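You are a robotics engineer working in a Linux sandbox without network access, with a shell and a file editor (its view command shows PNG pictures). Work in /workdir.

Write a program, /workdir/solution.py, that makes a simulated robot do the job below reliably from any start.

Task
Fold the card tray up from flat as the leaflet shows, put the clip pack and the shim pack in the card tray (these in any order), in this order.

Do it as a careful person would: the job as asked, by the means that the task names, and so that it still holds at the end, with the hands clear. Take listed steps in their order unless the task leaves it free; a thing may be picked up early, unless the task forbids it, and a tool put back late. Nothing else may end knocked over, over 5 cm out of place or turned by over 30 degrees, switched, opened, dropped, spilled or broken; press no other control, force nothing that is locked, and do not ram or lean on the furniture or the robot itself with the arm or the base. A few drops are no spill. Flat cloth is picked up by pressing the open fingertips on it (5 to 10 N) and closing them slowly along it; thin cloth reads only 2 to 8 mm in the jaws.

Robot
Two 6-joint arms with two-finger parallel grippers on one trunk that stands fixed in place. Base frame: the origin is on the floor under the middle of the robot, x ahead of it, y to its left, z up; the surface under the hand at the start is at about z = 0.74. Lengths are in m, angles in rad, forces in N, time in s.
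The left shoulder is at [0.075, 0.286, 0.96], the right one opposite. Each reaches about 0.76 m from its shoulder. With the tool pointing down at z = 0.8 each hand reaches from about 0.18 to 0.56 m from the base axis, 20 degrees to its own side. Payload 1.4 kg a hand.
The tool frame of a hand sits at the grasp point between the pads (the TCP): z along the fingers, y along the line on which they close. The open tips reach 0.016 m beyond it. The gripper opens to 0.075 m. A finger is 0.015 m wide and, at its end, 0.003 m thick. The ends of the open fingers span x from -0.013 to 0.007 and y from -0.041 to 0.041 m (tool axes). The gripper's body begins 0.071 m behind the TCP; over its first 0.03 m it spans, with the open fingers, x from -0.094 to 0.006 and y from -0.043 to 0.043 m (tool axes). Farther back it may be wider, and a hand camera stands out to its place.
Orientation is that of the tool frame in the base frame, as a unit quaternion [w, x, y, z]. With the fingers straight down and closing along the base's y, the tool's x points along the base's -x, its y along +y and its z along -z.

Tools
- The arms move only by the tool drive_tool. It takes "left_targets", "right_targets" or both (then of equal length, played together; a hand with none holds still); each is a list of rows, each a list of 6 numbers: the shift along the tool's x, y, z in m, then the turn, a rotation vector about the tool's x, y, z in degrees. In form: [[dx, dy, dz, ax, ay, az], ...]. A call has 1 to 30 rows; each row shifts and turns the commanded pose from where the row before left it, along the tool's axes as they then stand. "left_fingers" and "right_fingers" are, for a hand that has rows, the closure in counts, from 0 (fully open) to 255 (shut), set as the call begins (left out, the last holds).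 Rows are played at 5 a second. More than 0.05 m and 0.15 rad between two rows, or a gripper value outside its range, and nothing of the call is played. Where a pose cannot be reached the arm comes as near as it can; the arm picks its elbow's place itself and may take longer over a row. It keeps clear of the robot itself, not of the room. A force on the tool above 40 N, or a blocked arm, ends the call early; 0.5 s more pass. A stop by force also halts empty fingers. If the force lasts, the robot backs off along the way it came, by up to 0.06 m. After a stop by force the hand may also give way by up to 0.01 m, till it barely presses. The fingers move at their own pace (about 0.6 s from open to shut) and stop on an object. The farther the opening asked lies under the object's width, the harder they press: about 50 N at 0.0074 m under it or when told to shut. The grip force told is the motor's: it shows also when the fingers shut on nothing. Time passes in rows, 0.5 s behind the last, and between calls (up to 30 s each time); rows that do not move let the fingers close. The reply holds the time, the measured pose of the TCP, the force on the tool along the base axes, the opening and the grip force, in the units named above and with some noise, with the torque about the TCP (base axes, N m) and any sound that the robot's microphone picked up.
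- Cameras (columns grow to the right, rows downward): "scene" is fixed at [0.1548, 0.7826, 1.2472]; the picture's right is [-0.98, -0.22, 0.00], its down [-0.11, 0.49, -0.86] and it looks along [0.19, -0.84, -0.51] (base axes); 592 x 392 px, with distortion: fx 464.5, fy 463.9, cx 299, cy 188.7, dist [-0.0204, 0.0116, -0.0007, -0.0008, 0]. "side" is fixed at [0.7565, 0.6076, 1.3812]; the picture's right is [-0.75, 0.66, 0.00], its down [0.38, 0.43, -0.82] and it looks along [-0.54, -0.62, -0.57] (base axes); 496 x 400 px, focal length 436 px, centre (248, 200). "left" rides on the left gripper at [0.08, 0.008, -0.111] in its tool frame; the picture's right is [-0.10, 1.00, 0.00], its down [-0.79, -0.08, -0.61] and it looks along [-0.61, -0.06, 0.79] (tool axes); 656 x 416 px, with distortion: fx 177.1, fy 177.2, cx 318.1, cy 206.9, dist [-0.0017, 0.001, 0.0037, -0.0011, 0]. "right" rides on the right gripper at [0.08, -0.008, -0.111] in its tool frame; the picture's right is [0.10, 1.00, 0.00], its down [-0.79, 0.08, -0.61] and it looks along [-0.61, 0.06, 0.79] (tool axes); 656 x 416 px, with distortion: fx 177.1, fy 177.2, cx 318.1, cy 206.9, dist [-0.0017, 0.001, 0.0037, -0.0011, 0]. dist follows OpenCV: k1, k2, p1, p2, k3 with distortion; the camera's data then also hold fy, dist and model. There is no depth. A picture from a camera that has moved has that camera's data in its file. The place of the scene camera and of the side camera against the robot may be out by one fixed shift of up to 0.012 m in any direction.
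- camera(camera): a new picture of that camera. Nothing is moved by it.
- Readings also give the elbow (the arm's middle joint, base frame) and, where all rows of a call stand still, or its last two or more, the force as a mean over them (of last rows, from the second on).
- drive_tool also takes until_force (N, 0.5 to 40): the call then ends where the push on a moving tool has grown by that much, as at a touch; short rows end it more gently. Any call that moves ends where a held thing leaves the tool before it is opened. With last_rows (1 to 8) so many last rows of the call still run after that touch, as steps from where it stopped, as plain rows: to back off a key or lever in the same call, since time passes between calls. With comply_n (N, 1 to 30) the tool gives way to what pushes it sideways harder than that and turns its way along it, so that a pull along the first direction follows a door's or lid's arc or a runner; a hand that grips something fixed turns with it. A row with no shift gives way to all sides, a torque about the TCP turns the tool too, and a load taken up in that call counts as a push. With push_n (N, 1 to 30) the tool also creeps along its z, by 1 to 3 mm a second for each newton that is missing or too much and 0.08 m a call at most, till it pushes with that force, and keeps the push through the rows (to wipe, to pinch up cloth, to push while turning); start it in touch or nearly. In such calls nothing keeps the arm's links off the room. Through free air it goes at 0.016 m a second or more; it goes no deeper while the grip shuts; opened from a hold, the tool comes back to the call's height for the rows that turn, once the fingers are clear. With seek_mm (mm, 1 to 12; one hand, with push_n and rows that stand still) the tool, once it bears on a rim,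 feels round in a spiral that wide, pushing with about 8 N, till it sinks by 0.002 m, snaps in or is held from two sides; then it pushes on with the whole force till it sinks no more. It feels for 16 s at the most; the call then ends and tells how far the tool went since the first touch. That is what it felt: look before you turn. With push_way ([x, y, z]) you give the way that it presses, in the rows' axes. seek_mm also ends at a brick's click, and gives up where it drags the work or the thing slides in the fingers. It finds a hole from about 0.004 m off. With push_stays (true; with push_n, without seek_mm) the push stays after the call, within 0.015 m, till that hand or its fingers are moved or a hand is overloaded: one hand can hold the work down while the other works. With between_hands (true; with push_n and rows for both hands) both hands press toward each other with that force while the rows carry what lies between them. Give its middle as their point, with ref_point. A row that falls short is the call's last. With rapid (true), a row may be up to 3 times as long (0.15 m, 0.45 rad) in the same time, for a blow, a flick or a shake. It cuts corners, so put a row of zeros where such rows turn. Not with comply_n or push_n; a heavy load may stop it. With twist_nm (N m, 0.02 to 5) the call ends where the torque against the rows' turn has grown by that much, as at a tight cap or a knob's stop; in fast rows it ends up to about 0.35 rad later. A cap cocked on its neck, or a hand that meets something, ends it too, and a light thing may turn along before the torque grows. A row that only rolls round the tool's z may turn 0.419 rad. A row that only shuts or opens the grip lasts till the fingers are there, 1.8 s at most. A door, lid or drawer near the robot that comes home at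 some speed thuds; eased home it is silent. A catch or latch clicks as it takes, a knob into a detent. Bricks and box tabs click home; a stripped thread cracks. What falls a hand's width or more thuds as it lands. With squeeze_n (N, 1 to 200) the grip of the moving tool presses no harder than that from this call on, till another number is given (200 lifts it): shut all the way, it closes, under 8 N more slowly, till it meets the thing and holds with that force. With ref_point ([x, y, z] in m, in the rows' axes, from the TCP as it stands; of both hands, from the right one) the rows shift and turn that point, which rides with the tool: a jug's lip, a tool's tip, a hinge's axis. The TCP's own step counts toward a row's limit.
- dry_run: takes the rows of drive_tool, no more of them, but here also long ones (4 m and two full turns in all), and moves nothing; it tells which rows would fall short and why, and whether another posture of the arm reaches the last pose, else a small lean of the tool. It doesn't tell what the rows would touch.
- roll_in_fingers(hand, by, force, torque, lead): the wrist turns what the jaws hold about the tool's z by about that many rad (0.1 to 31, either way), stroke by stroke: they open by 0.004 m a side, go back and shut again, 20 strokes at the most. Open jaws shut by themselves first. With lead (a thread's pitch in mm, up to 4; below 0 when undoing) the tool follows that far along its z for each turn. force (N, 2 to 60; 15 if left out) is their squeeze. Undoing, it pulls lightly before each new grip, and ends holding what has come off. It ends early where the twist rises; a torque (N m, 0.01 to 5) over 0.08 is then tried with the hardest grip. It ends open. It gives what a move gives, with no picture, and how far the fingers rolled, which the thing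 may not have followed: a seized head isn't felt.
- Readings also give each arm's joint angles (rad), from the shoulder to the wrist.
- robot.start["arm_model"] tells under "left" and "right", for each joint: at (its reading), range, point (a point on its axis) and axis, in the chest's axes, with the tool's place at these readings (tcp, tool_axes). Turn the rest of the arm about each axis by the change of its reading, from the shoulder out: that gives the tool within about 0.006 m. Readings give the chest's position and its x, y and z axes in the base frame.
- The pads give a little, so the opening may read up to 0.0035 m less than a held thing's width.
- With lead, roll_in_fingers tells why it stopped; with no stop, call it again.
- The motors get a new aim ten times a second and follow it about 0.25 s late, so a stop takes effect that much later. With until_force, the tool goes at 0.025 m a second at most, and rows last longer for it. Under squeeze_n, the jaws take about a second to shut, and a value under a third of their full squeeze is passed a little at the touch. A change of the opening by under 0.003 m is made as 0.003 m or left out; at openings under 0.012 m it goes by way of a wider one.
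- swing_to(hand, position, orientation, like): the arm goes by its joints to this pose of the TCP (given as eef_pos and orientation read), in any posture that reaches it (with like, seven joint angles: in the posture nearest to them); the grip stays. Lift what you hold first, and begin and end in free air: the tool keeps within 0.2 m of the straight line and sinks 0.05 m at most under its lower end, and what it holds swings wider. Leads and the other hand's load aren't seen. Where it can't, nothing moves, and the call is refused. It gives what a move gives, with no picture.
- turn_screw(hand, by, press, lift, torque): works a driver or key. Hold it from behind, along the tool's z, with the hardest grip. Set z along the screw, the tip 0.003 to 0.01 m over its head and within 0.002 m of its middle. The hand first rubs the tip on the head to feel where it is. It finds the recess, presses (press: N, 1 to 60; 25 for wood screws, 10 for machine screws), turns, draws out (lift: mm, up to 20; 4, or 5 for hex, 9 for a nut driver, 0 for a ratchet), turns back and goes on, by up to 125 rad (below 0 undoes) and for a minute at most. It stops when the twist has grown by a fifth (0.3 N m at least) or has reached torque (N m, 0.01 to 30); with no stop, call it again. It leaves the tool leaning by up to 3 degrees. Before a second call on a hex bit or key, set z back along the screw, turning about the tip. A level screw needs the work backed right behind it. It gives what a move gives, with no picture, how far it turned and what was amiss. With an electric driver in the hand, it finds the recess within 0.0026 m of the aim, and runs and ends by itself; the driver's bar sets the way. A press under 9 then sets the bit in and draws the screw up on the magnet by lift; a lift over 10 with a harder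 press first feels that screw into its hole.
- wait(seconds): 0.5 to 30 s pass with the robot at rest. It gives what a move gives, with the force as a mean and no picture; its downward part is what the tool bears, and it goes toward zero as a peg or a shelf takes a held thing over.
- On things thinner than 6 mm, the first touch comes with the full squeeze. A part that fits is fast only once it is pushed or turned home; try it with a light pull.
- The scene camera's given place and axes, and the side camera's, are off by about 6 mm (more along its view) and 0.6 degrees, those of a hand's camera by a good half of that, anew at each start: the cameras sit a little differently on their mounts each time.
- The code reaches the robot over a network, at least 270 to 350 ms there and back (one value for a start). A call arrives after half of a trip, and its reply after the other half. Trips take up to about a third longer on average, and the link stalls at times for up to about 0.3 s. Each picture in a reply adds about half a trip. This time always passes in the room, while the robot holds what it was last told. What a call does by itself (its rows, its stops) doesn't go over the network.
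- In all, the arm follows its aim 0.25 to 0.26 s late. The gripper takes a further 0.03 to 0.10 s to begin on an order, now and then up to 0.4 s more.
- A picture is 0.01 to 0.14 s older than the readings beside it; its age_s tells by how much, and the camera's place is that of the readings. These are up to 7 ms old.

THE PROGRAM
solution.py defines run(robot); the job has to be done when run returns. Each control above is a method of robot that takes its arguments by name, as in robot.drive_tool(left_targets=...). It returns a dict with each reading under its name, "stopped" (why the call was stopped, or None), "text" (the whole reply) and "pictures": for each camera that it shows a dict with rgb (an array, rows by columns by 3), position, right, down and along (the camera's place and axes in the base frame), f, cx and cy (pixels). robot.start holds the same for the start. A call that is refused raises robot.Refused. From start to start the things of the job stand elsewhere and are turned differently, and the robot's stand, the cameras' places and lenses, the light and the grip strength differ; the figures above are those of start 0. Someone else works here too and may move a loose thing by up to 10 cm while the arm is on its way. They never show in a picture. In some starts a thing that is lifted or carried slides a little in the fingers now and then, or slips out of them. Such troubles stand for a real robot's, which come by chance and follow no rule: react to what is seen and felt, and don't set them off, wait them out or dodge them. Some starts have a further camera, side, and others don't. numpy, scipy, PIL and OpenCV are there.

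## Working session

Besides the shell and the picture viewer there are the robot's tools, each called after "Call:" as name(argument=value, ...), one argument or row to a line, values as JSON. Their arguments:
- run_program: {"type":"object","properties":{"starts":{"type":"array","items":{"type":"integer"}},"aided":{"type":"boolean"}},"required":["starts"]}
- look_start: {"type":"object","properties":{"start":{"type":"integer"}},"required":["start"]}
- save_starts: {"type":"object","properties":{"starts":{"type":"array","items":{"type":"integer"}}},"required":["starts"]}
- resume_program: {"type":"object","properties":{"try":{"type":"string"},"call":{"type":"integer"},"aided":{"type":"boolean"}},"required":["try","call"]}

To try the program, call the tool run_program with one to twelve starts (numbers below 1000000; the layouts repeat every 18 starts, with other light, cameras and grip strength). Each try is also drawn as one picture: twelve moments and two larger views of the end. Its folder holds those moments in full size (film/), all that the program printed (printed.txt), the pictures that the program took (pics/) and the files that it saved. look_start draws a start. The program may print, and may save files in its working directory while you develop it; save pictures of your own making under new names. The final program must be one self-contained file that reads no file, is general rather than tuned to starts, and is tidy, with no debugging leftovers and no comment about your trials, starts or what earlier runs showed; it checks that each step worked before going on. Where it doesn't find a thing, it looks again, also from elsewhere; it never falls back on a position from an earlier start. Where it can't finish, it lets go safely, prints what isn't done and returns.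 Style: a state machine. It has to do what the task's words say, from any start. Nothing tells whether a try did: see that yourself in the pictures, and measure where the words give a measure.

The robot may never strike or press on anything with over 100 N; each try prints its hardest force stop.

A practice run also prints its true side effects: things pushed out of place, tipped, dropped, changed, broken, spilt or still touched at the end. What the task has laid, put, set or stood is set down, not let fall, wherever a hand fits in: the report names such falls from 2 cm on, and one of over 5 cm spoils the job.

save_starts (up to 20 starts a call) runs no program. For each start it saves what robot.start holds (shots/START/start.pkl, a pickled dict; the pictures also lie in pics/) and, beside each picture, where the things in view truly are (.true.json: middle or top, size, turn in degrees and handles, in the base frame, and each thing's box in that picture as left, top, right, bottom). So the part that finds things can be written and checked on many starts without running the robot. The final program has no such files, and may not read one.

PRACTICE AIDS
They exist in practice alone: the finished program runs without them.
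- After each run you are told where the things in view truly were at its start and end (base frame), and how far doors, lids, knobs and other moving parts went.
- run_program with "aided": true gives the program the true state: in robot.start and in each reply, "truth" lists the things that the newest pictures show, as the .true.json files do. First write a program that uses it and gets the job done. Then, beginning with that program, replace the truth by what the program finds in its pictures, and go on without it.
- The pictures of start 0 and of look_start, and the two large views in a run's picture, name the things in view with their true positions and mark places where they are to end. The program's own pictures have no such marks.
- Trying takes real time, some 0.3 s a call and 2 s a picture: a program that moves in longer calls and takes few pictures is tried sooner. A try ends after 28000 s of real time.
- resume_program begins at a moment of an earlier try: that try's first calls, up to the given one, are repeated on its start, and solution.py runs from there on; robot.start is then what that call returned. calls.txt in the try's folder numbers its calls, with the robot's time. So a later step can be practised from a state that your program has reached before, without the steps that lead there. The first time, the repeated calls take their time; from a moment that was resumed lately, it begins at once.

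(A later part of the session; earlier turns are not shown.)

```bash
cd /workdir && cat p/d_rig.py p/g_job.py
```

```text
# ---------------------------------------------------------------- the robot

STIFFNESS = np.array([80, 80, 80, 10, 10, 10.0])
FRICTION_LAG = np.array([0.005, 0.023, 0.015, 0.015, 0.013, 0.012])
LINK_WEIGHTS = np.array([1.5, 1.2, 1.3])[:, None] * [0, 0, -9.8]
# Spread of an arm's errors: joint zeros, flange (shift, turn), shoulder (shift, turn), sag, play.
ARM_SPREAD = np.r_[0.02, 0.025, 0.025, 0.03, 0.03, 0.04, [0.004] * 3, [0.02] * 3, [0.005] * 3, [0.012] * 3,
                   0.004, 0.006, 0.012, 0.004, 0.002, 0.002, 0.003, 0.003, 0.003]
ARM_DRIFT = np.r_[[0.001] * 3, [0.002] * 3, np.zeros(21)]
FINGER_ENDS = np.array([[0.006, 0.0392, 0.0155], [0.006, -0.0392, 0.0155]])

HAND_CORNERS = np.array([(x, side * y, z) for side in (1, -1) for x, y, z in (
    (0, 0.04, 0.016), (-0.098, 0.045, -0.06), (0.007, 0.045, -0.06), (0.1, 0.022, -0.098), (0.105, 0.022, -0.15),
    (-0.06, 0.04, -0.17))])
TRUNK = np.array([[-0.1, -0.455, 0.7], [0.174, 0.455, 0.875]])


def hand_points(gap=OPEN):
    """Points along the edges of a hand whose jaws stand gap mm apart, in the tool's frame."""
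    edges = [((-98, 45, -72), (7, 45, -72)), ((7, 22, -98), (105, 22, -98)), ((-60, 40, -170), (30, 40, -170))]
    for bulge in (0, 1):
        tip, waist, root = (gap / 2 + bulge * thickness for thickness in (3, 11, 20))
        edges += [((6, tip, 16), (7, root, -58)), ((0, tip, 16), (-40, waist, -19)),
                  ((-40, waist, -19), (-98, root, -50))]
    points = np.vstack([np.linspace(a, b, 11) for a, b in edges]) / 1000
    return np.vstack([points, points * (1, -1, 1)])


def inside(points, low, high):
    return ((points > low) & (points < high)).all(-1)


def apart(a, b):
    """Room between two hands at the poses a and b, along the line between them."""
    way = a[:3, 3] - b[:3, 3]
    way /= np.linalg.norm(way)
    return (apply(a, HAND_CORNERS) @ way).min() - (apply(b, HAND_CORNERS) @ way).max()


class Arm:
    """One soft arm: what it reads, what it was told, and how its true pose differs from both."""

    def __init__(self, hand, start):
        self.hand = hand
        self.kin = Kinematics(start['arm_model'][hand], np.array(start['chest position']))
        self.errors = np.zeros(len(ARM_SPREAD))
        self.lag = np.array([0.85 * FRICTION_LAG, -0.85 * FRICTION_LAG])
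        self.sightings = ([], [])
        self.fingers = np.eye(4)
        self.read(start)
        self.mount = inv(View(start['pictures'][hand]).pose) @ self.reading
        self.command = self.reading
        self.relax()

    def read(self, reply):
        self.reading = pose(Rotation.from_quat(np.roll(reply[self.hand + '_orientation'], -1)).as_matrix(),
                            reply[self.hand + '_eef_pos'])
        self.q = self.kin.inverse(self.reading, np.array(reply[self.hand + '_joint angles'])[self.kin.MOVING])[0]
        self.gap = 1000 * reply[self.hand + '_grip_width']

    def relax(self):
        """Take the present pose as the goal, with no push."""
        self.goal, self.aim = self.now(), self.q
        self.way, self.push = np.zeros(6), np.zeros(6)

    def flange(self, q, errors, strain=0):
        """The tool's pose as its camera's mount has it, for joint readings q and these errors."""
        _, axes, points = self.kin.chain(q)
        masses = np.array([(points[1] + points[2]) / 2, (points[2] + points[3]) / 2, points[5]])
        dq = errors[:6] + errors[21:] * strain
        for j in (1, 2, 3):
            dq[j] += errors[17 + j] * axes[j] @ np.cross(masses[j - 1:] - points[j], LINK_WEIGHTS[j - 1:]).sum(0)
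        middle = pose(p=(0.35, 0, 0.8))
        return middle @ from_six(errors[12:18]) @ inv(middle) @ self.kin.forward(q + dq) @ from_six(errors[6:12])

    def strain(self):
        return np.tanh((self.kin.inverse(self.command, self.q)[0] - self.q) / 0.005)

    def now(self):
        return self.flange(self.q, self.errors, self.strain()) @ self.fingers

    def solve(self, T, q, margin=0.05):
        """Joint readings that truly put the fingertip at T, and the turn (rad) it had to give up for that."""
        tip = pose(p=TIP)
        for _ in range(2):
            goal = self.kin.forward(q) @ inv(self.flange(q, self.errors) @ self.fingers) @ T
            q, shift, turn = self.kin.inverse(goal, q, margin)
            if shift > 0.001:
                for _ in range(2):
                    offset = self.kin.forward(q)[:3, :3] @ tip[:3, 3]
                    q, shift, turn = self.kin.inverse(pose(goal[:3, :3], apply(goal, TIP) - offset), q, margin, 0.02)
        return q, (turn if shift < 0.003 else np.inf)

    def plan(self, path, push=None):
        """Commanded poses for a true path; they lead by the joints' lag and by what it takes to push."""
        before, out = self.push, []
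        push = before if push is None else push
        aim, way = self.aim, self.way
        for i, T in enumerate(path):
            q, turn = self.solve(T, aim)
            if turn > 0.17:
                raise Trouble('the %s hand cannot reach' % self.hand)
            aim, way = q, np.clip(way + (q - aim) / 0.003, -1, 1)
            wrench = before + (push - before) * min(1, (i + 1) / min(len(path), 4))
            lead = np.abs(way) * np.where(way > 0, *self.lag) + self.kin.jacobian(q)[1].T @ wrench / STIFFNESS
            out.append(self.kin.forward(np.clip(q + lead, *self.kin.limits.T)))
        self.goal, self.aim, self.way, self.push = path[-1], aim, way, push
        return out

    def fits(self, *poses):
        """Whether the hand reaches all these poses with ease and stays clear of the trunk."""
        if any(inside(apply(T, hand_points(50)), *TRUNK).any() for T in poses):
            return False
        q = self.aim
        for T in poses:
            q, turn = self.solve(T, q, 0.11)
            if turn > 0.01:
                return False
        return True

    def learn_lag(self):
        """After a move through free air, what is left of the way is the joints' lag."""
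        rest = np.clip(self.aim - self.q, -0.04, 0.04)
        self.lag += 0.6 * rest * np.array([self.way > 0.9, self.way < -0.9])

    def sight_fingers(self, view):
        """Find the open fingers' ends in a picture, and from them the fingers' place against the camera."""
        if self.gap < OPEN - 1:
            return
        for end, found in zip(FINGER_ENDS, self.sightings):
            guess, behind = view.project(apply(self.mount, [end, end - (0.003, 0, 0.01)]))
            pixel = find_fingertip(view, guess, (guess - behind) / np.linalg.norm(guess - behind))
            if pixel is not None:
                found.append(pixel)
        if all(self.sightings):
            pixels = [np.median(found, 0) for found in self.sightings]

            def misfit(six):
                seen = view.project(apply(self.mount @ from_six(six), FINGER_ENDS))
                return np.r_[(seen - pixels).ravel() / 0.3, six[:3] / 0.003, six[3:] / 0.006]
            self.fingers = from_six(least_squares(misfit, np.zeros(6), x_scale=0.003).x)


class Rig:
    """Both arms and the tray's pose, estimated together from the hand cameras' pictures."""

    def __init__(self, robot):
        self.robot = robot
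        self.arms = {hand: Arm(hand, robot.start) for hand in HANDS}
        self.tray = np.eye(4)
        self.spread = np.diag(np.r_[0.05, 0.05, 0.2, ARM_SPREAD, ARM_SPREAD] ** 2)
        self.clicks = 0

    def take(self, reply):
        for arm in self.arms.values():
            arm.read(reply)
        self.clicks += sum(line.count('click') for line in reply['text'].splitlines() if 'heard' in line)
        return reply

    def swing(self, hand, T):
        """Go to a pose by the joints, after which the arm's commanded pose is known again."""
        arm = self.arms[hand]
        quaternion = np.roll(Rotation.from_matrix(T[:3, :3]).as_quat(), 1)
        like = np.insert(arm.kin.inverse(T, arm.kin.zero)[0], 2, 0)
        try:
            reply = self.take(self.robot.swing_to(hand=hand, position=T[:3, 3].tolist(),
                                                  orientation=quaternion.tolist(), like=like.tolist()))
        except self.robot.Refused as refusal:
            raise Trouble(str(refusal))
        arm.command = arm.reading if reply['stopped'] else T
        arm.relax()

    def wait(self, seconds):
        self.take(self.robot.wait(seconds=seconds))

    def view(self, camera):
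        """A new picture; a hand camera's pose is corrected for the arm's errors."""
        view = View(self.robot.camera(camera=camera)['pictures'][camera])
        if camera in HANDS:
            arm = self.arms[camera]
            arm.q = arm.kin.inverse(view.pose @ arm.mount, arm.q)[0]
            view.pose = self.camera_pose(camera)
        return view

    def camera_pose(self, hand):
        arm = self.arms[hand]
        return arm.flange(arm.q, arm.errors, arm.strain()) @ inv(arm.mount)

    def here(self, hand):
        """The tool's true pose in the tray's frame."""
        return inv(self.tray) @ self.arms[hand].now()

    def aimed(self, hand):
        """The tool's goal in the tray's frame."""
        return inv(self.tray) @ self.arms[hand].goal

    def loosen(self, by=0.03):
        """The tray may have moved by about this much."""
        self.spread[:3, :3] += np.diag([by, by, 6 * by]) ** 2

    def fuse(self, hand, seen, information):
        """Kalman update with the tray's pose as seen by this hand's camera; False if it cannot be right."""
        arm, n = self.arms[hand], len(ARM_SPREAD)
        first = 3 + n * HANDS.index(hand)
        columns = np.r_[0:3, first:first + n]
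        strain = arm.strain()

        def moved(change):
            return pose(rot([0, 0, change[2]]) @ self.tray[:3, :3], self.tray[:3, 3] + [change[0], change[1], 0])

        def expect(change):
            return arm.mount @ inv(arm.flange(arm.q, arm.errors + change[3:], strain)) @ moved(change)

        self.spread[columns[3:], columns[3:]] += ARM_DRIFT ** 2
        noise = np.linalg.inv(information) + np.diag([0.0005] * 3 + [0.003] * 3) ** 2
        change, J = np.zeros(len(self.spread)), np.zeros((6, len(self.spread)))
        for _ in range(3):
            base = to_six(inv(seen) @ expect(change[columns]))
            J[:, columns] = np.array([to_six(inv(seen) @ expect(change[columns] + 1e-5 * unit)) - base
                                      for unit in np.eye(len(columns))]).T / 1e-5
            surprise = J @ change - base
            doubt = np.linalg.inv(J @ self.spread @ J.T + noise)
            gain = self.spread @ J.T @ doubt
            change = gain @ surprise
        self.surprise = surprise @ doubt @ surprise
        if self.surprise > 60:
            return False
        self.spread = self.spread - gain @ J @ self.spread
        self.tray = moved(change)
        for i, name in enumerate(HANDS):
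            self.arms[name].errors = self.arms[name].errors + change[3 + n * i:3 + n * (i + 1)]
        return True

    def move(self, ways, step=25, turn=0.1, gap=None, push=None, at=TIP, still=0, free=False, frame=None, **options):
        """Move hands through poses of the frame (the tray's by default), step mm a row.

        gap is the jaws' opening in mm, push the force at the tool's point `at` once it is there.
        With free, the move ends in free air and teaches the arm's lag.
        """
        frame = self.tray if frame is None else frame
        paths = {}
        for hand, way in ways.items():
            arm = self.arms[hand]
            way = [frame @ T for T in np.reshape(way, (-1, 4, 4))]
            wrench = None
            if push is not None:
                force = frame[:3, :3] @ np.array(push[hand] if isinstance(push, dict) else push, float)
                wrench = np.r_[force, np.cross(way[-1][:3, :3] @ np.array(at), force)]
            path = arm.plan(interpolate(arm.goal, way, step / 1000, turn), wrench)
            paths[hand] = path + path[-1:] * (still + 2 * free)
        if gap is not None:
            options.update({hand + '_fingers': int(np.clip(255 * (1 - gap / OPEN), 0, 255)) for hand in ways})
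            options.setdefault('squeeze_n', 200)
        self.play(paths, options)
        for hand in ways if free else ():
            self.arms[hand].learn_lag()

    def play(self, paths, options):
        """Play commanded poses; after a grip that lost its touch the rest of them is still played."""
        for _ in range(12):
            rows = {}
            for hand in paths:
                paths[hand] = interpolate(self.arms[hand].command, paths[hand], 0.049, 0.145)
            count = min(30, max(map(len, paths.values())))
            for hand, path in paths.items():
                arm = self.arms[hand]
                poses = [arm.command] + (path + path[-1:] * count)[:count]
                steps = [to_six(inv(a) @ b) for a, b in zip(poses, poses[1:])]
                rows[hand + '_targets'] = [np.r_[s[:3], np.degrees(s[3:])].tolist() for s in steps]
            try:
                reply = self.take(self.robot.drive_tool(**rows, **options))
            except self.robot.Refused as refusal:
                raise Trouble(str(refusal))
            stopped = reply['stopped'] or ('out of reach' if 'out of reach' in reply['text'] else None)
            for hand, path in paths.items():
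                arm = self.arms[hand]
                arm.command = arm.reading if stopped else path[min(count, len(path)) - 1]
            if stopped and 'held thing' not in stopped:
                raise Trouble(stopped)
            if stopped:
                words = stopped.split()
                count = int(words[words.index('row') + 1]) - 1 if 'row' in words else count - 1
            if all(len(path) <= count for path in paths.values()):
                return
            paths = {hand: path[min(count, len(path) - 1):] for hand, path in paths.items()}


# ---------------------------------------------------------------- the job

SURVEY_POSES = ((300, 330, 935, 35), (330, 170, 935, 0), (400, 200, 920, -25))
SEARCH_POSES = ((430, 380, 900, 20), (270, 480, 930, 70), (440, 220, 900, -50))
# Room that the blank and the hands need round the tray, as boxes of (lowest X, highest X, half length).
WORK_ROOM = ((-145, 145, 185), (-85, 85, 255), (-35, 55, 310))
PATIENCE = dict(survey=8, search=6, inspect=90, decide=120, recover=14, centre=24, calibrate=3, park=5,
                tip_wall=9, raise_wall=6, fold_ears=5, lift_flap=7, roll_end=5, stow=10)


class Job:
    """The state machine. A state is a method's name and its arguments; the method gives the next state."""

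    def __init__(self, robot):
        self.rig = Rig(robot)
        self.eyes = Eyes(self.rig)
        self.hands = Hands(self.rig, self.eyes)
        self.packs = {pack.name: pack for pack in the_packs()}
        self.porter = Porter(self.rig, self.eyes, list(self.packs.values()))
        self.fixed_cameras = [name for name in robot.start['pictures'] if name not in HANDS]
        self.visits = collections.Counter()
        self.work = None
        self.calibrated = self.begun = False
        self.clicked = {1: False, -1: False}
        self.state = ('survey',)

    def run(self):
        while self.state != ('done',):
            name, *arguments = self.state
            mark('%s%d' % (name, Dev.n))
            self.visits[self.state] += 1
            if self.visits[self.state] > PATIENCE[name]:
                return self.give_up()
            try:
                self.state = getattr(self, name)(*arguments)
            except Trouble as trouble:
                print('TROUBLE %s: %s' % (name.replace('_', ' '), trouble))
                self.state = ('recover',)
        self.hands.rest(*HANDS)
        print('* The tray is folded and both packs are in it.')

    # ---- what is known

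    def locked(self, end):
        angles = self.eyes.angles
        return (angles['outer', end] > 82 and angles['top', end] > 65
                and (self.clicked[end] or self.visits['roll_end', end] > 2))

    def stowed(self, pack):
        if pack.pose is None:
            return False
        return inside(1000 * apply(inv(self.rig.tray), pack.outline(pack.pose)), (-78, -114, -10), (78, 114, 55)).all()

    def in_the_way(self, pack, at, margin):
        points = 1000 * apply(inv(self.work), pack.outline(at, margin))
        return any(inside(points, (low, -half, -50), (high, half, 90)).any() for low, high, half in WORK_ROOM)

    def off_centre(self):
        """How far the tray is from the working place; under 1 is as near as dragging brings it."""
        x, y, _, _, _, yaw = to_six(inv(self.work) @ self.rig.tray)
        return max(abs(x) / 0.012, abs(y) / 0.02, abs(yaw) / 0.07)

    def next_fold(self):
        angles = self.eyes.angles
        for side in (NEAR, FAR):
            earless = max(angles['ear', side, end] for end in (1, -1)) < 25
            if angles['wall', side] < 18:
                return 'tip_wall', side
            if angles['wall', side] < (75 if self.visits['raise_wall', side] < 3 else 65) and earless:
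                return 'raise_wall', side
        for end in (1, -1):
            if angles['outer', end] < 40 and min(angles['ear', side, end] for side in (NEAR, FAR)) < 52:
                return 'fold_ears', end
        for end in (1, -1):
            if not self.locked(end):
                return ('lift_flap' if angles['outer', end] < 13 else 'roll_end'), end
        return None

    # ---- states that look

    def look_about(self, poses):
        """Pictures of both hand cameras from these poses and of the fixed ones, searched for the tray."""
        rig, views, seen = self.rig, [], False
        for x, y, z, yaw in poses:
            rig.move({hand: tool((x, s * y, z), -s * yaw) for hand, s in SIGN.items()}, 40, 0.13, gap=OPEN,
                     frame=BASE, free=True)
            views = views or [rig.view(name) for name in self.fixed_cameras]
            views += [rig.view(hand) for hand in HANDS]
            if seen or not self.eyes.flat() or self.eyes.find(views):
                seen |= any([self.eyes.look(hand, view) for hand, view in zip(HANDS, views[-2:])])
        for pack in self.packs.values():
            pack.find(views)
            say('%s m%.0f %s' % (pack.name, pack.misfit, pk(pack)))
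        return views[len(self.fixed_cameras):], seen

    def survey(self):
        self.rig.loosen(0.05)
        views, seen = self.look_about(SURVEY_POSES if self.visits['survey',] % 2 else SEARCH_POSES)
        if not seen:
            return 'survey',
        if self.work is None:
            x, y, _ = self.rig.tray[:3, 3]
            self.work = flat_pose(np.clip(x - 0.07, 0.39, 0.41), np.clip(y, -0.02, 0.06), 0)
            self.porter.bench = Bench(views)
        return ('inspect' if self.begun else 'decide'),

    def search(self, name):
        self.look_about(SEARCH_POSES if self.visits['search', name] % 2 else SURVEY_POSES)
        return 'decide',

    def inspect(self):
        """See where the tray is, how far it is folded and where the packs are."""
        rig, views, good = self.rig, [], []
        rig.loosen()
        for hand in sorted(HANDS, key=lambda hand: np.allclose(rig.arms[hand].goal, REST[hand])):
            s = SIGN[hand]
            self.hands.rest(OTHER[hand])
            for T, gap in ((tool((-15, s * 60, 100), 0, -s * 8), 0), (tool((0, s * 95, 110), -s * 90, -s * 5), OPEN)):
                rig.move({hand: T}, 35, 0.13, gap=gap, frame=self.work, free=True)
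                views.append(rig.view(hand))
                if self.eyes.look(hand, views[-1]):
                    good.append(views[-1])
        if len(good) < 2:
            return 'survey',
        if self.begun:
            self.eyes.measure(good)
        report(self, good)
        for pack in self.packs.values():
            pack.find(views)
        return 'decide',

    def decide(self):
        fold = self.next_fold()
        for name, pack in self.packs.items():
            if fold and pack.pose is not None and self.visits['park', name] < PATIENCE['park']:
                if self.in_the_way(pack, pack.pose, -12 if self.begun else 0):
                    return 'park', name
        if self.off_centre() > (3 if not fold else 1.8 if self.calibrated else 1.3):
            if self.visits['centre',] < PATIENCE['centre'] and not self.eyes.loaded:
                return 'centre',
        if not self.calibrated:
            return 'calibrate',
        if fold:
            self.begun = True
            return fold
        for name, pack in self.packs.items():
            if not self.stowed(pack):
                return ('search' if pack.pose is None else 'stow'), name
        return 'done',

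    # ---- states that get ready

    def centre(self):
        self.hands.rest(*HANDS)
        self.hands.drag(self.work)
        self.hands.rest(*HANDS)
        return ('inspect' if self.begun else 'decide'),

    def calibrate(self):
        self.hands.rest(*HANDS)
        for hand in HANDS:
            self.hands.calibrate(hand)
        self.calibrated = True
        return 'inspect',

    def park(self, name):
        pack, porter = self.packs[name], self.porter
        self.hands.rest(*HANDS)
        plan = porter.plan(pack, lambda hand: porter.bench_spots(
            hand, pack, lambda spot: not self.in_the_way(pack, spot, 18)))
        if plan and porter.take(plan[0], pack, plan[1]):
            hand, grip, spot = plan
            spot[2, 3] = pack.pose[2, 3]
            porter.carry(hand, pack, spot @ grip)
            porter.set_down(hand, pack, spot @ grip)
            pack.pose = spot
            pack.find([self.rig.view(hand)])
        self.hands.rest(*HANDS)
        return 'decide',

    # ---- states that fold

    def wall_hand(self):
        return 'left' if self.work[1, 3] >= 0 else 'right'

    def tip_wall(self, side):
        hand, flat = self.wall_hand(), self.eyes.angles['wall', side] < 4
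        self.hands.rest(OTHER[hand])
        self.hands.pinch_wall(hand, side, (12, 22) if flat else (14, 28, 42))
        self.eyes.angles['wall', side] = 8 if flat else 28
        return 'inspect',

    def raise_wall(self, side):
        hand = self.wall_hand()
        with self.hands.holding(OTHER[hand], *((14, 56, -10, -3) if side == NEAR else (-25, 56, -17, 3))):
            self.hands.raise_wall(hand, side, self.eyes.angles['wall', side], 150)
        self.eyes.angles['wall', side] = 80
        return 'inspect',

    def fold_ears(self, end):
        hand, angles = HAND_AT[end], self.eyes.angles
        with self.hands.holding(OTHER[hand], -5, 45):
            for side in (FAR, NEAR):
                if angles['ear', side, end] < 52:
                    self.hands.fold_ear(hand, side)
                    angles['ear', side, end] = 76
        return 'inspect',

    def lift_flap(self, end):
        hand, angles = HAND_AT[end], self.eyes.angles
        with self.hands.holding(OTHER[hand], -15, 60):
            if angles['inner', end] + angles['top', end] > 14 or any(self.hands.pinch_flap(hand) for _ in range(2)):
                self.hands.raise_flap(hand)
                angles.update({('outer', end): 22, ('inner', end): 9})
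        return 'inspect',

    def roll_end(self, end):
        hand = HAND_AT[end]
        self.hands.rest(hand)
        self.hands.hold(OTHER[hand], -15, 60)
        self.clicked[end] = self.hands.roll_end(hand)
        self.eyes.angles.update(zip([(part, end) for part in FLAP], LOCKED))
        self.eyes.angles.update({('ear', side, end): 90 for side in (NEAR, FAR)})
        self.hands.rest(hand)
        return 'inspect',

    # ---- states that fill the tray

    def stow(self, name):
        pack, porter, rig = self.packs[name], self.porter, self.rig
        self.hands.rest(*HANDS)
        plan = porter.plan(pack, lambda hand: porter.tray_spots(hand, pack))
        if plan is None:
            porter.slide(pack)
            return 'decide',
        hand, grip, spot = plan
        if not porter.take(hand, pack, grip):
            return 'decide',
        place = inv(rig.tray) @ spot
        self.eyes.loaded = True
        porter.carry(hand, pack, spot @ grip)
        self.eyes.look(hand)
        porter.set_down(hand, pack, rig.tray @ place @ grip)
        pack.pose = None
        return 'inspect',

    # ---- states for trouble

    def let_go(self):
        self.porter.put_back()
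        for hand in sorted(HANDS, key=lambda hand: -self.rig.arms[hand].now()[2, 3]):
            with contextlib.suppress(Trouble):
                self.hands.withdraw(hand)

    def recover(self):
        self.let_go()
        return ('inspect' if self.calibrated else 'survey'),

    def give_up(self):
        self.let_go()
        open_points = ['the tray is not folded'] if self.work is None or self.next_fold() else []
        open_points += ['the %s is not in the tray' % name for name, pack in self.packs.items() if not self.stowed(pack)]
        print('* Not done: %s.' % '; '.join(open_points or ['the result could not be checked']))


def run(robot):
    Job(robot).run()
```

```bash
cd /workdir && cat p/f_ops.py
```

```text
# ---------------------------------------------------------------- what the hands do

BASE = pose()
HOVER = 86
REST = {hand: tool((310, s * 300, 900), -s * 20) for hand, s in SIGN.items()}


class Crease:
    """Poses of a hand whose jaws close across a crease, given by its inner fingertip.

    out runs outwards from the crease and up from the base (mm); tilt raises the outer finger.
    """

    def __init__(self, outwards, point, yaw, leans):
        self.frame = pose(Rz(outwards), np.array(point) / 1000)
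        self.yaw, self.leans = yaw, leans

    @classmethod
    def of_wall(cls, hand, side, along, leans):
        s = SIGN[hand]
        return cls(90 - 90 * side, (side * WALL_CREASE, s * along, 0), -90 * s * side, -s * side * np.array(leans))

    @classmethod
    def of_end(cls, hand):
        s = SIGN[hand]
        return cls(90 * s, (-10, 0, 0), -90 * s, (0, 0))

    def finger(self, gap):
        return np.array((0.004, np.sign(self.yaw) * gap / 2000, TIP[2]))

    def pose(self, out, up, tilt, gap):
        lean = np.interp(tilt, (0, 42), self.leans)
        return self.frame @ tool((out, 0, up), self.yaw, lean, -tilt, self.finger(gap))

    def where(self, T, gap):
        return 1000 * apply(inv(self.frame) @ T, self.finger(gap))[[0, 2]]


class Hands:
    """The single moves of the job. Each begins and ends with the hands above the tray."""

    def __init__(self, rig, eyes):
        self.rig, self.eyes = rig, eyes

    def gap(self, hand):
        return self.rig.arms[hand].gap

    def rest(self, *hands):
        ways = {hand: REST[hand] for hand in hands if not np.allclose(self.rig.arms[hand].goal, REST[hand])}
        if ways:
            self.rig.move(ways, 40, 0.13, frame=BASE, free=True)

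    def withdraw(self, hand):
        """Let go of the card, and go straight up and to rest from wherever the hand has got to."""
        rig, arm = self.rig, self.rig.arms[hand]
        arm.relax()
        height = 1000 * (TABLE - apply(arm.goal, TIP)[2]) + 100
        with contextlib.suppress(Trouble):
            rig.move({hand: arm.goal}, frame=BASE, gap=max(arm.gap + 12, 40), still=3)
            rig.move({hand: raised(arm.goal, max(height, 10))}, 15, frame=BASE)
        rig.swing(hand, REST[hand])

    def hover(self, hand, T, gap):
        """Go to a pose above the tray, and see that the tray is still there."""
        rig = self.rig
        rig.move({hand: T}, 35, 0.13, gap=gap, free=True)
        before = rig.tray
        self.eyes.look(hand)
        moved = to_six(inv(before) @ rig.tray)
        if np.linalg.norm(moved[:3]) > 0.03 or abs(moved[5]) > 0.2:
            raise Trouble('the tray has moved')
        rig.move({hand: T}, free=True)

    def reach(self, hand, crease, out, up, tilt, width, press=None, finger=None, **options):
        """Put the inner fingertip of jaws that are `width` apart at a place by the crease."""
        self.rig.move({hand: crease.pose(out, up, tilt, width)}, push=None if press is None else (0, 0, -press),
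                      at=crease.finger(width if finger is None else finger), **options)

    def hold(self, hand, x, y, ry=-10, brace=0):
        """Press the base onto the table with the closed fingers."""
        T = tool((x, SIGN[hand] * y, -1), 0, -SIGN[hand] * 15, ry)
        self.hover(hand, raised(T, HOVER), 0)
        self.rig.move({hand: raised(T, 10)}, 20, free=True)
        self.rig.move({hand: T}, 3, push=(0, 0, -4))
        self.rig.move({hand: T}, push=(brace, 0, -18), still=1)
        self.rig.loosen(0.005)

    @contextlib.contextmanager
    def holding(self, hand, *place):
        """Hold the tray down with this hand while the other one works."""
        self.rest(OTHER[hand])
        self.hold(hand, *place)
        yield
        self.rest(OTHER[hand])
        self.lift(hand)

    def lift(self, hand, height=HOVER):
        T = self.rig.aimed(hand)
        self.rig.move({hand: raised(T, 4)}, 1, push=(0, 0, 0))
        self.rig.move({hand: raised(T, height)}, 20)

    def drag(self, target):
        """Slide the tray towards the target with a closed finger of each hand pressed on it."""
        rig = self.rig
        way = to_six(inv(rig.tray) @ target)
        way = from_six(way / max(1, np.linalg.norm(way[:3]) / 0.15, abs(way[5]) / 0.45))
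        touch = self.drag_points(way)
        before = rig.tray
        rig.move({hand: raised(T, HOVER) for hand, T in touch.items()}, 35, 0.13, gap=0, free=True)
        for hand in HANDS:
            self.eyes.look(hand)
        if np.linalg.norm(rig.tray[:3, 3] - before[:3, 3]) > 0.025:
            return
        rig.move({hand: raised(T, 12) for hand, T in touch.items()}, 15, free=True)
        rig.move(touch, 3, push=(0, 0, -6), still=1)
        start = [apply(rig.arms[hand].now(), TIP) for hand in HANDS]
        shifts = {hand: apply(way @ T, TIP) - apply(T, TIP) for hand, T in touch.items()}
        pulls = {hand: 3 * shift / max(np.linalg.norm(shift), 0.006) - (0, 0, 6) for hand, shift in shifts.items()}
        touch = {hand: way @ T for hand, T in touch.items()}
        rig.move(touch, 10, 0.05, push=pulls, still=2)
        end = [apply(rig.arms[hand].now(), TIP) for hand in HANDS]
        rig.move(touch, push=(0, 0, -5), still=1)
        rig.move({hand: raised(T, 12) for hand, T in touch.items()}, 4, push=(0, 0, 0))
        rig.move({hand: raised(T, HOVER) for hand, T in touch.items()}, 20, free=True)
        start, end = (flat_pose(*(a + b)[:2] / 2, np.degrees(np.arctan2(*(a - b)[1::-1]))) for a, b in (start, end))
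        rig.tray = end @ inv(start) @ rig.tray
        rig.loosen()
        for hand in HANDS:
            self.eyes.look(hand)

    def drag_points(self, way):
        """For each hand, a pose on the card that it can follow all the way."""
        rig = self.rig
        if self.eyes.flat():
            options = list(itertools.product((130, 70, 10), (-10, -25, 0, -38), (0, -50, 50, -100, 100), (0, 45, 80)))
        else:
            options = list(itertools.product((84,), (-10, -20, -30), (-15, -35), (0,)))
        good = {hand: [] for hand in HANDS}
        for y, ry, x, yaw in options:
            for hand, s in SIGN.items():
                T = tool((x, s * y, -1), -s * yaw, -s * 15, ry)
                if rig.arms[hand].fits(*[rig.tray @ A @ raised(T, z) for A in (BASE, way) for z in (0, HOVER)]):
                    good[hand].append(T)
                    for other in good[OTHER[hand]]:
                        if apart(T, other) > 0.04:
                            return {hand: T, OTHER[hand]: other}
        raise Trouble('the tray is out of reach')

    def calibrate(self, hand):
        """Look at the blank from poses like those of the work to come."""
        s = SIGN[hand]
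        for x, y, z, yaw, lean, ry in ((-10, 200, 55, 0, 45, 0), (-10, 190, 35, 0, 0, 0), (0, 140, 50, 90, 35, 0),
                                       (-90, 70, 35, 90, 10, 0), (80, 70, 40, 90, 20, -15),
                                       (-15, 50, 40, 0, 15, -15), (0, 50, 70, 10, 5, 0)):
            T = tool((x, s * y, z), -s * yaw, -s * lean, ry)
            if self.rig.arms[hand].fits(self.rig.tray @ T):
                self.rig.move({hand: T}, 35, 0.13, gap=OPEN, free=True)
                self.eyes.look(hand)
        self.rest(hand)

    def pinch_wall(self, hand, side, tilts):
        """Press beside the crease with one finger and tip the flat wall up by its edge with the other."""
        rig, crease = self.rig, Crease.of_wall(hand, side, 70, (10, 0) if side == FAR else (10, 30))
        self.hover(hand, crease.pose(-7, HOVER, 8, OPEN), OPEN)
        self.hover(hand, crease.pose(-7, 40, 0, OPEN), OPEN)
        rig.move({hand: crease.pose(-7, 9, -3, OPEN)}, 15, free=True)
        self.reach(hand, crease, -7, -1, -3, OPEN, 4, 0, step=3)
        self.reach(hand, crease, -7, -1, -3, OPEN, 24, 30, still=1)
        self.reach(hand, crease, -7, -1, -3, OPEN, gap=0, squeeze_n=18, still=1)
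        say('pinch', hand)
        out, tilt = min(0, 60 - self.gap(hand)), 0
        for step in tilts:
            if self.gap(hand) < 52:
                break
            out, tilt = min(0, 60 - self.gap(hand)), step
            self.reach(hand, crease, out, -1, tilt, self.gap(hand) + 2, np.interp(tilt, (15, 42), (24, 17)),
                       turn=0.04, gap=0, squeeze_n=18 + tilt / 100)
            say('lift%d' % tilt, hand)
        if self.gap(hand) > 48:
            rig.wait(6)
        self.reach(hand, crease, out, 1, tilt, self.gap(hand) + 2, 0, gap=OPEN, still=2)
        rig.move({hand: [crease.pose(out - 6, up, max(8, 0.6 * tilt), OPEN) for up in (30, HOVER)]}, 15)

    def raise_wall(self, hand, side, start, top):
        """Push a slanting wall up by its edge and far down into the tray, so that it springs back to upright."""
        rig, crease, radius = self.rig, Crease.of_wall(hand, side, 62, (22, 22)), 46
        low = max(0, WALL_HEIGHT * sind(start) - 28)

        def stage(angle, clear=0):
            up = np.interp(angle, (start, 50, 90), (low + 1, max(low + 1, 24), 38)) if start < 50 else 36
            tilt, gap = np.interp(angle, (60, 90, 115, 150), (0, 14, 14, 0)), np.interp(angle, (50, 90), (OPEN, 40))
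            out = WALL_HEIGHT * cosd(angle) + 1.5 + (WALL_HEIGHT * sind(angle) - up) * sind(tilt)
            if angle > 100:
                out, up = radius * cosd(angle) + 1.5, radius * sind(angle) - 1.5 * cosd(angle) - 1.5
            return crease.pose(out + clear, up, tilt, -gap), gap

        def force(angle):
            size = min(10 * (angle - max(start, angle / 2)), 620) / (radius if angle > 100 else WALL_HEIGHT)
            return np.array([-side * max(3, 0.6 * size * sind(angle)), 0, size * cosd(angle)])

        beside, gap = stage(start, 18)
        self.hover(hand, raised(beside, HOVER - low), gap)
        rig.move({hand: raised(beside, 10)}, 20, free=True)
        rig.move({hand: beside}, 3, still=1)
        say('beside', hand)
        for angle in [start] + [a for a in (35, 50, 70, 90, 115, top) if a > start + 5]:
            T, gap = stage(angle)
            rig.move({hand: T}, 5, 0.06, gap=gap, push=force(angle), at=crease.finger(-gap), still=1)
            say('up%d' % angle, hand)
        rig.wait(3)
        rig.move({hand: stage(115)[0]}, 10, push=force(90))
        rig.move({hand: [crease.pose(out, up, 0, -gap) for out, up in ((8, 44), (24, 50), (26, HOVER))]}, 12,
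                 push=(0, 0, 0))

    def fold_ear(self, hand, side):
        """Sweep an ear round into the tray and pinch it back against its wall, so that it springs back to square."""
        rig, slant = self.rig, 14 if side == NEAR else 5

        def at(x, y, tilt=0, up=24, gap=OPEN):
            return Crease.of_wall(hand, side, y, (40, 40)).pose(x - WALL_CREASE, up, tilt, gap)

        rig.move({hand: at(112, 149, -slant, HOVER, 0)}, 35, 0.13, gap=0, free=True)
        rig.move({hand: at(112, 149, -slant, gap=0)}, 20, free=True)
        rig.move({hand: at(70, 150, -slant, gap=30)}, 12, gap=30)
        rig.move({hand: [at(42, 146, -slant), at(32, 137, -slant), at(29, 122, -slant / 2), at(29, 92), at(33, 70)]},
                 12, gap=OPEN, still=1)
        say('swept', hand)
        rig.move({hand: at(57, 70, gap=12)}, gap=12, squeeze_n=28, still=5)
        say('ear', hand)
        rig.move({hand: at(31, 70)}, gap=OPEN, still=2)
        rig.move({hand: [at(27, 88), at(24, 112), at(24, 130, 0, 50), at(25, 140, 0, HOVER)]}, 13, free=True)

    def pinch_flap(self, hand):
        """Tip the inner wall of a flat end flap up, enough for a finger to get under it."""
        rig, crease = self.rig, Crease.of_end(hand)
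        self.hover(hand, crease.pose(INNER_CREASE - 3, 72, 0, OPEN), OPEN)
        rig.move({hand: crease.pose(INNER_CREASE - 3, 10, -3, OPEN)}, 20, free=True)
        self.reach(hand, crease, INNER_CREASE - 3, -1, -3, OPEN, 3, 0, step=3)
        self.reach(hand, crease, INNER_CREASE - 26, -1, -3, OPEN, 3, 0, step=5, still=1)
        self.reach(hand, crease, INNER_CREASE - 18, -1, -3, OPEN, 24, 30, still=1)
        self.reach(hand, crease, INNER_CREASE - 18, -1, -3, OPEN, gap=0, squeeze_n=14, still=1)
        say('pinch', hand)
        out = FLAP_END - 2 - self.gap(hand)
        for tilt in (9, 17, 26):
            self.reach(hand, crease, out, -1, tilt, self.gap(hand) + 2, np.interp(tilt, (15, 42), (24, 17)),
                       turn=0.04, gap=0, squeeze_n=14 + tilt / 100)
        say('lift', hand)
        rig.wait(4)
        held = self.gap(hand) > 40
        self.reach(hand, crease, out + 3, 1, 26, self.gap(hand) + 2, 0, gap=OPEN, still=2)
        rig.move({hand: [crease.pose(out + 6, 30, 15, OPEN), crease.pose(out + 10, 70, 0, OPEN)]}, 15, free=True)
        return held

    def raise_flap(self, hand):
        """Slide one finger under the edge of the end flap and swing the flap up."""
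        rig, crease, gap = self.rig, Crease.of_end(hand), 50

        def at(out, up):
            return crease.pose(out, up, -47, -gap)

        rig.move({hand: at(259, 55)}, gap=gap, free=True)
        rig.move({hand: at(256, 9)}, 15, free=True)
        rig.move({hand: at(252, -1)}, 4, push=(0, 0, -2), at=crease.finger(-gap))
        rig.move({hand: at(208, -1)}, 8, at=crease.finger(-gap))
        say('p0', hand)
        rig.move({hand: [at(OUTER_CREASE + 104 * cosd(a), 104 * sind(a)) for a in (10, 25, 45, 70)]}, 10, push=(0, 0, 0))
        say('p1', hand)
        rig.move({hand: [at(190, 80), at(235, 80), at(250, 95)]}, 15, free=True)

    def roll(self, hand, *stages):
        """Stages of (out, up, lean, gap, pull inwards, press down) for the inner fingertip at an end."""
        crease = Crease.of_end(hand)
        for out, up, lean, gap, pull, press in stages:
            self.rig.move({hand: crease.pose(out, up, -lean, gap)}, 8, 0.06, gap=gap,
                          push=(0, -SIGN[hand] * pull, -press), at=crease.finger(gap), still=1)
            say('roll', hand)

    def grip_wall(self, hand, side, tilt):
        """Take a long wall between the jaws and stand it `tilt` past upright."""
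        def at(x, z, ry=0):
            return tool((side * x, SIGN[hand] * 62, z), -SIGN[hand] * 90, -SIGN[hand] * 25, side * ry)

        self.rig.loosen(0.01)
        self.hover(hand, at(76, 90), 62)
        self.rig.move({hand: at(74, 24)}, free=True)
        self.rig.move({hand: at(67.2 - 0.3 * tilt, 24, -tilt)}, gap=0, squeeze_n=60, still=3)
        say('grip', hand)

    def release_wall(self, hand):
        self.rig.move({hand: self.rig.aimed(hand)}, push=(0, 0, 0), gap=45, still=3)
        self.rig.move({hand: raised(self.rig.aimed(hand), 68)}, 20)

    def roll_end(self, hand):
        """Roll the raised flap over the ears and press its tabs home; the other hand squares the long walls."""
        rig, other, crease = self.rig, OTHER[hand], Crease.of_end(hand)
        rig.move({hand: crease.pose(235, 95, -46, 30)}, gap=30, free=True)
        rig.move({hand: [crease.pose(240, 50, -46, 30), crease.pose(215, 36, -46, 30)]}, 15, free=True)
        self.roll(hand, (177, 55, 46, 30, 0, 0), (146, 78, 46, 30, 1, 0), (112, 86, 46, 30, 3, 0), (96, 85, 46, 30, 5, 2),
                  (85, 79, 36, 36, 5, 6), (81, 73, 26, 40, 3, 8), (60, 80, 25, 60, 3, 3))
        say('r1', hand)
        self.eyes.angles.update({('outer', SIGN[hand]): 92, ('top', SIGN[hand]): 45, ('inner', SIGN[hand]): 25})
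        self.lift(other, 90)
        self.grip_wall(other, NEAR, 4)
        self.release_wall(other)
        self.grip_wall(other, FAR, -1)
        rig.move({other: rig.aimed(other)}, push=(0, 0, -10), still=2)
        mark('gripped' + hand)
        self.roll(hand, (54, 62, 10, 60, 3, 5), (56, 45, 0, 57, 3, 6), (63, 31, 0, 49, 2, 6), (75, 24, 0, 36, 1, 6))
        say('r2', hand)
        rig.clicks = 0
        for press in (12, 17):
            self.reach(hand, crease, 104, 19, 0, 0, 7, gap=0, step=12, still=4)
            say('shut', hand)
            self.reach(hand, crease, 101, 19, 0, 9, 5, 0, gap=0, squeeze_n=6, still=4)
            for up, force in ((16, press - 3), (12, press), (9, press + 2)):
                if not rig.clicks:
                    self.reach(hand, crease, 101, up, 0, 9, force, 0, still=3)
                    say('slide', hand)
            if rig.clicks:
                break
        self.reach(hand, crease, 101, 16, 0, 9, 0, still=2)
        self.reach(hand, crease, 90, 16, 0, 30, gap=30, still=4)
        self.reach(hand, crease, 82, HOVER, 0, 46, gap=46, step=15)
        self.release_wall(other)
        return rig.clicks > 0
```

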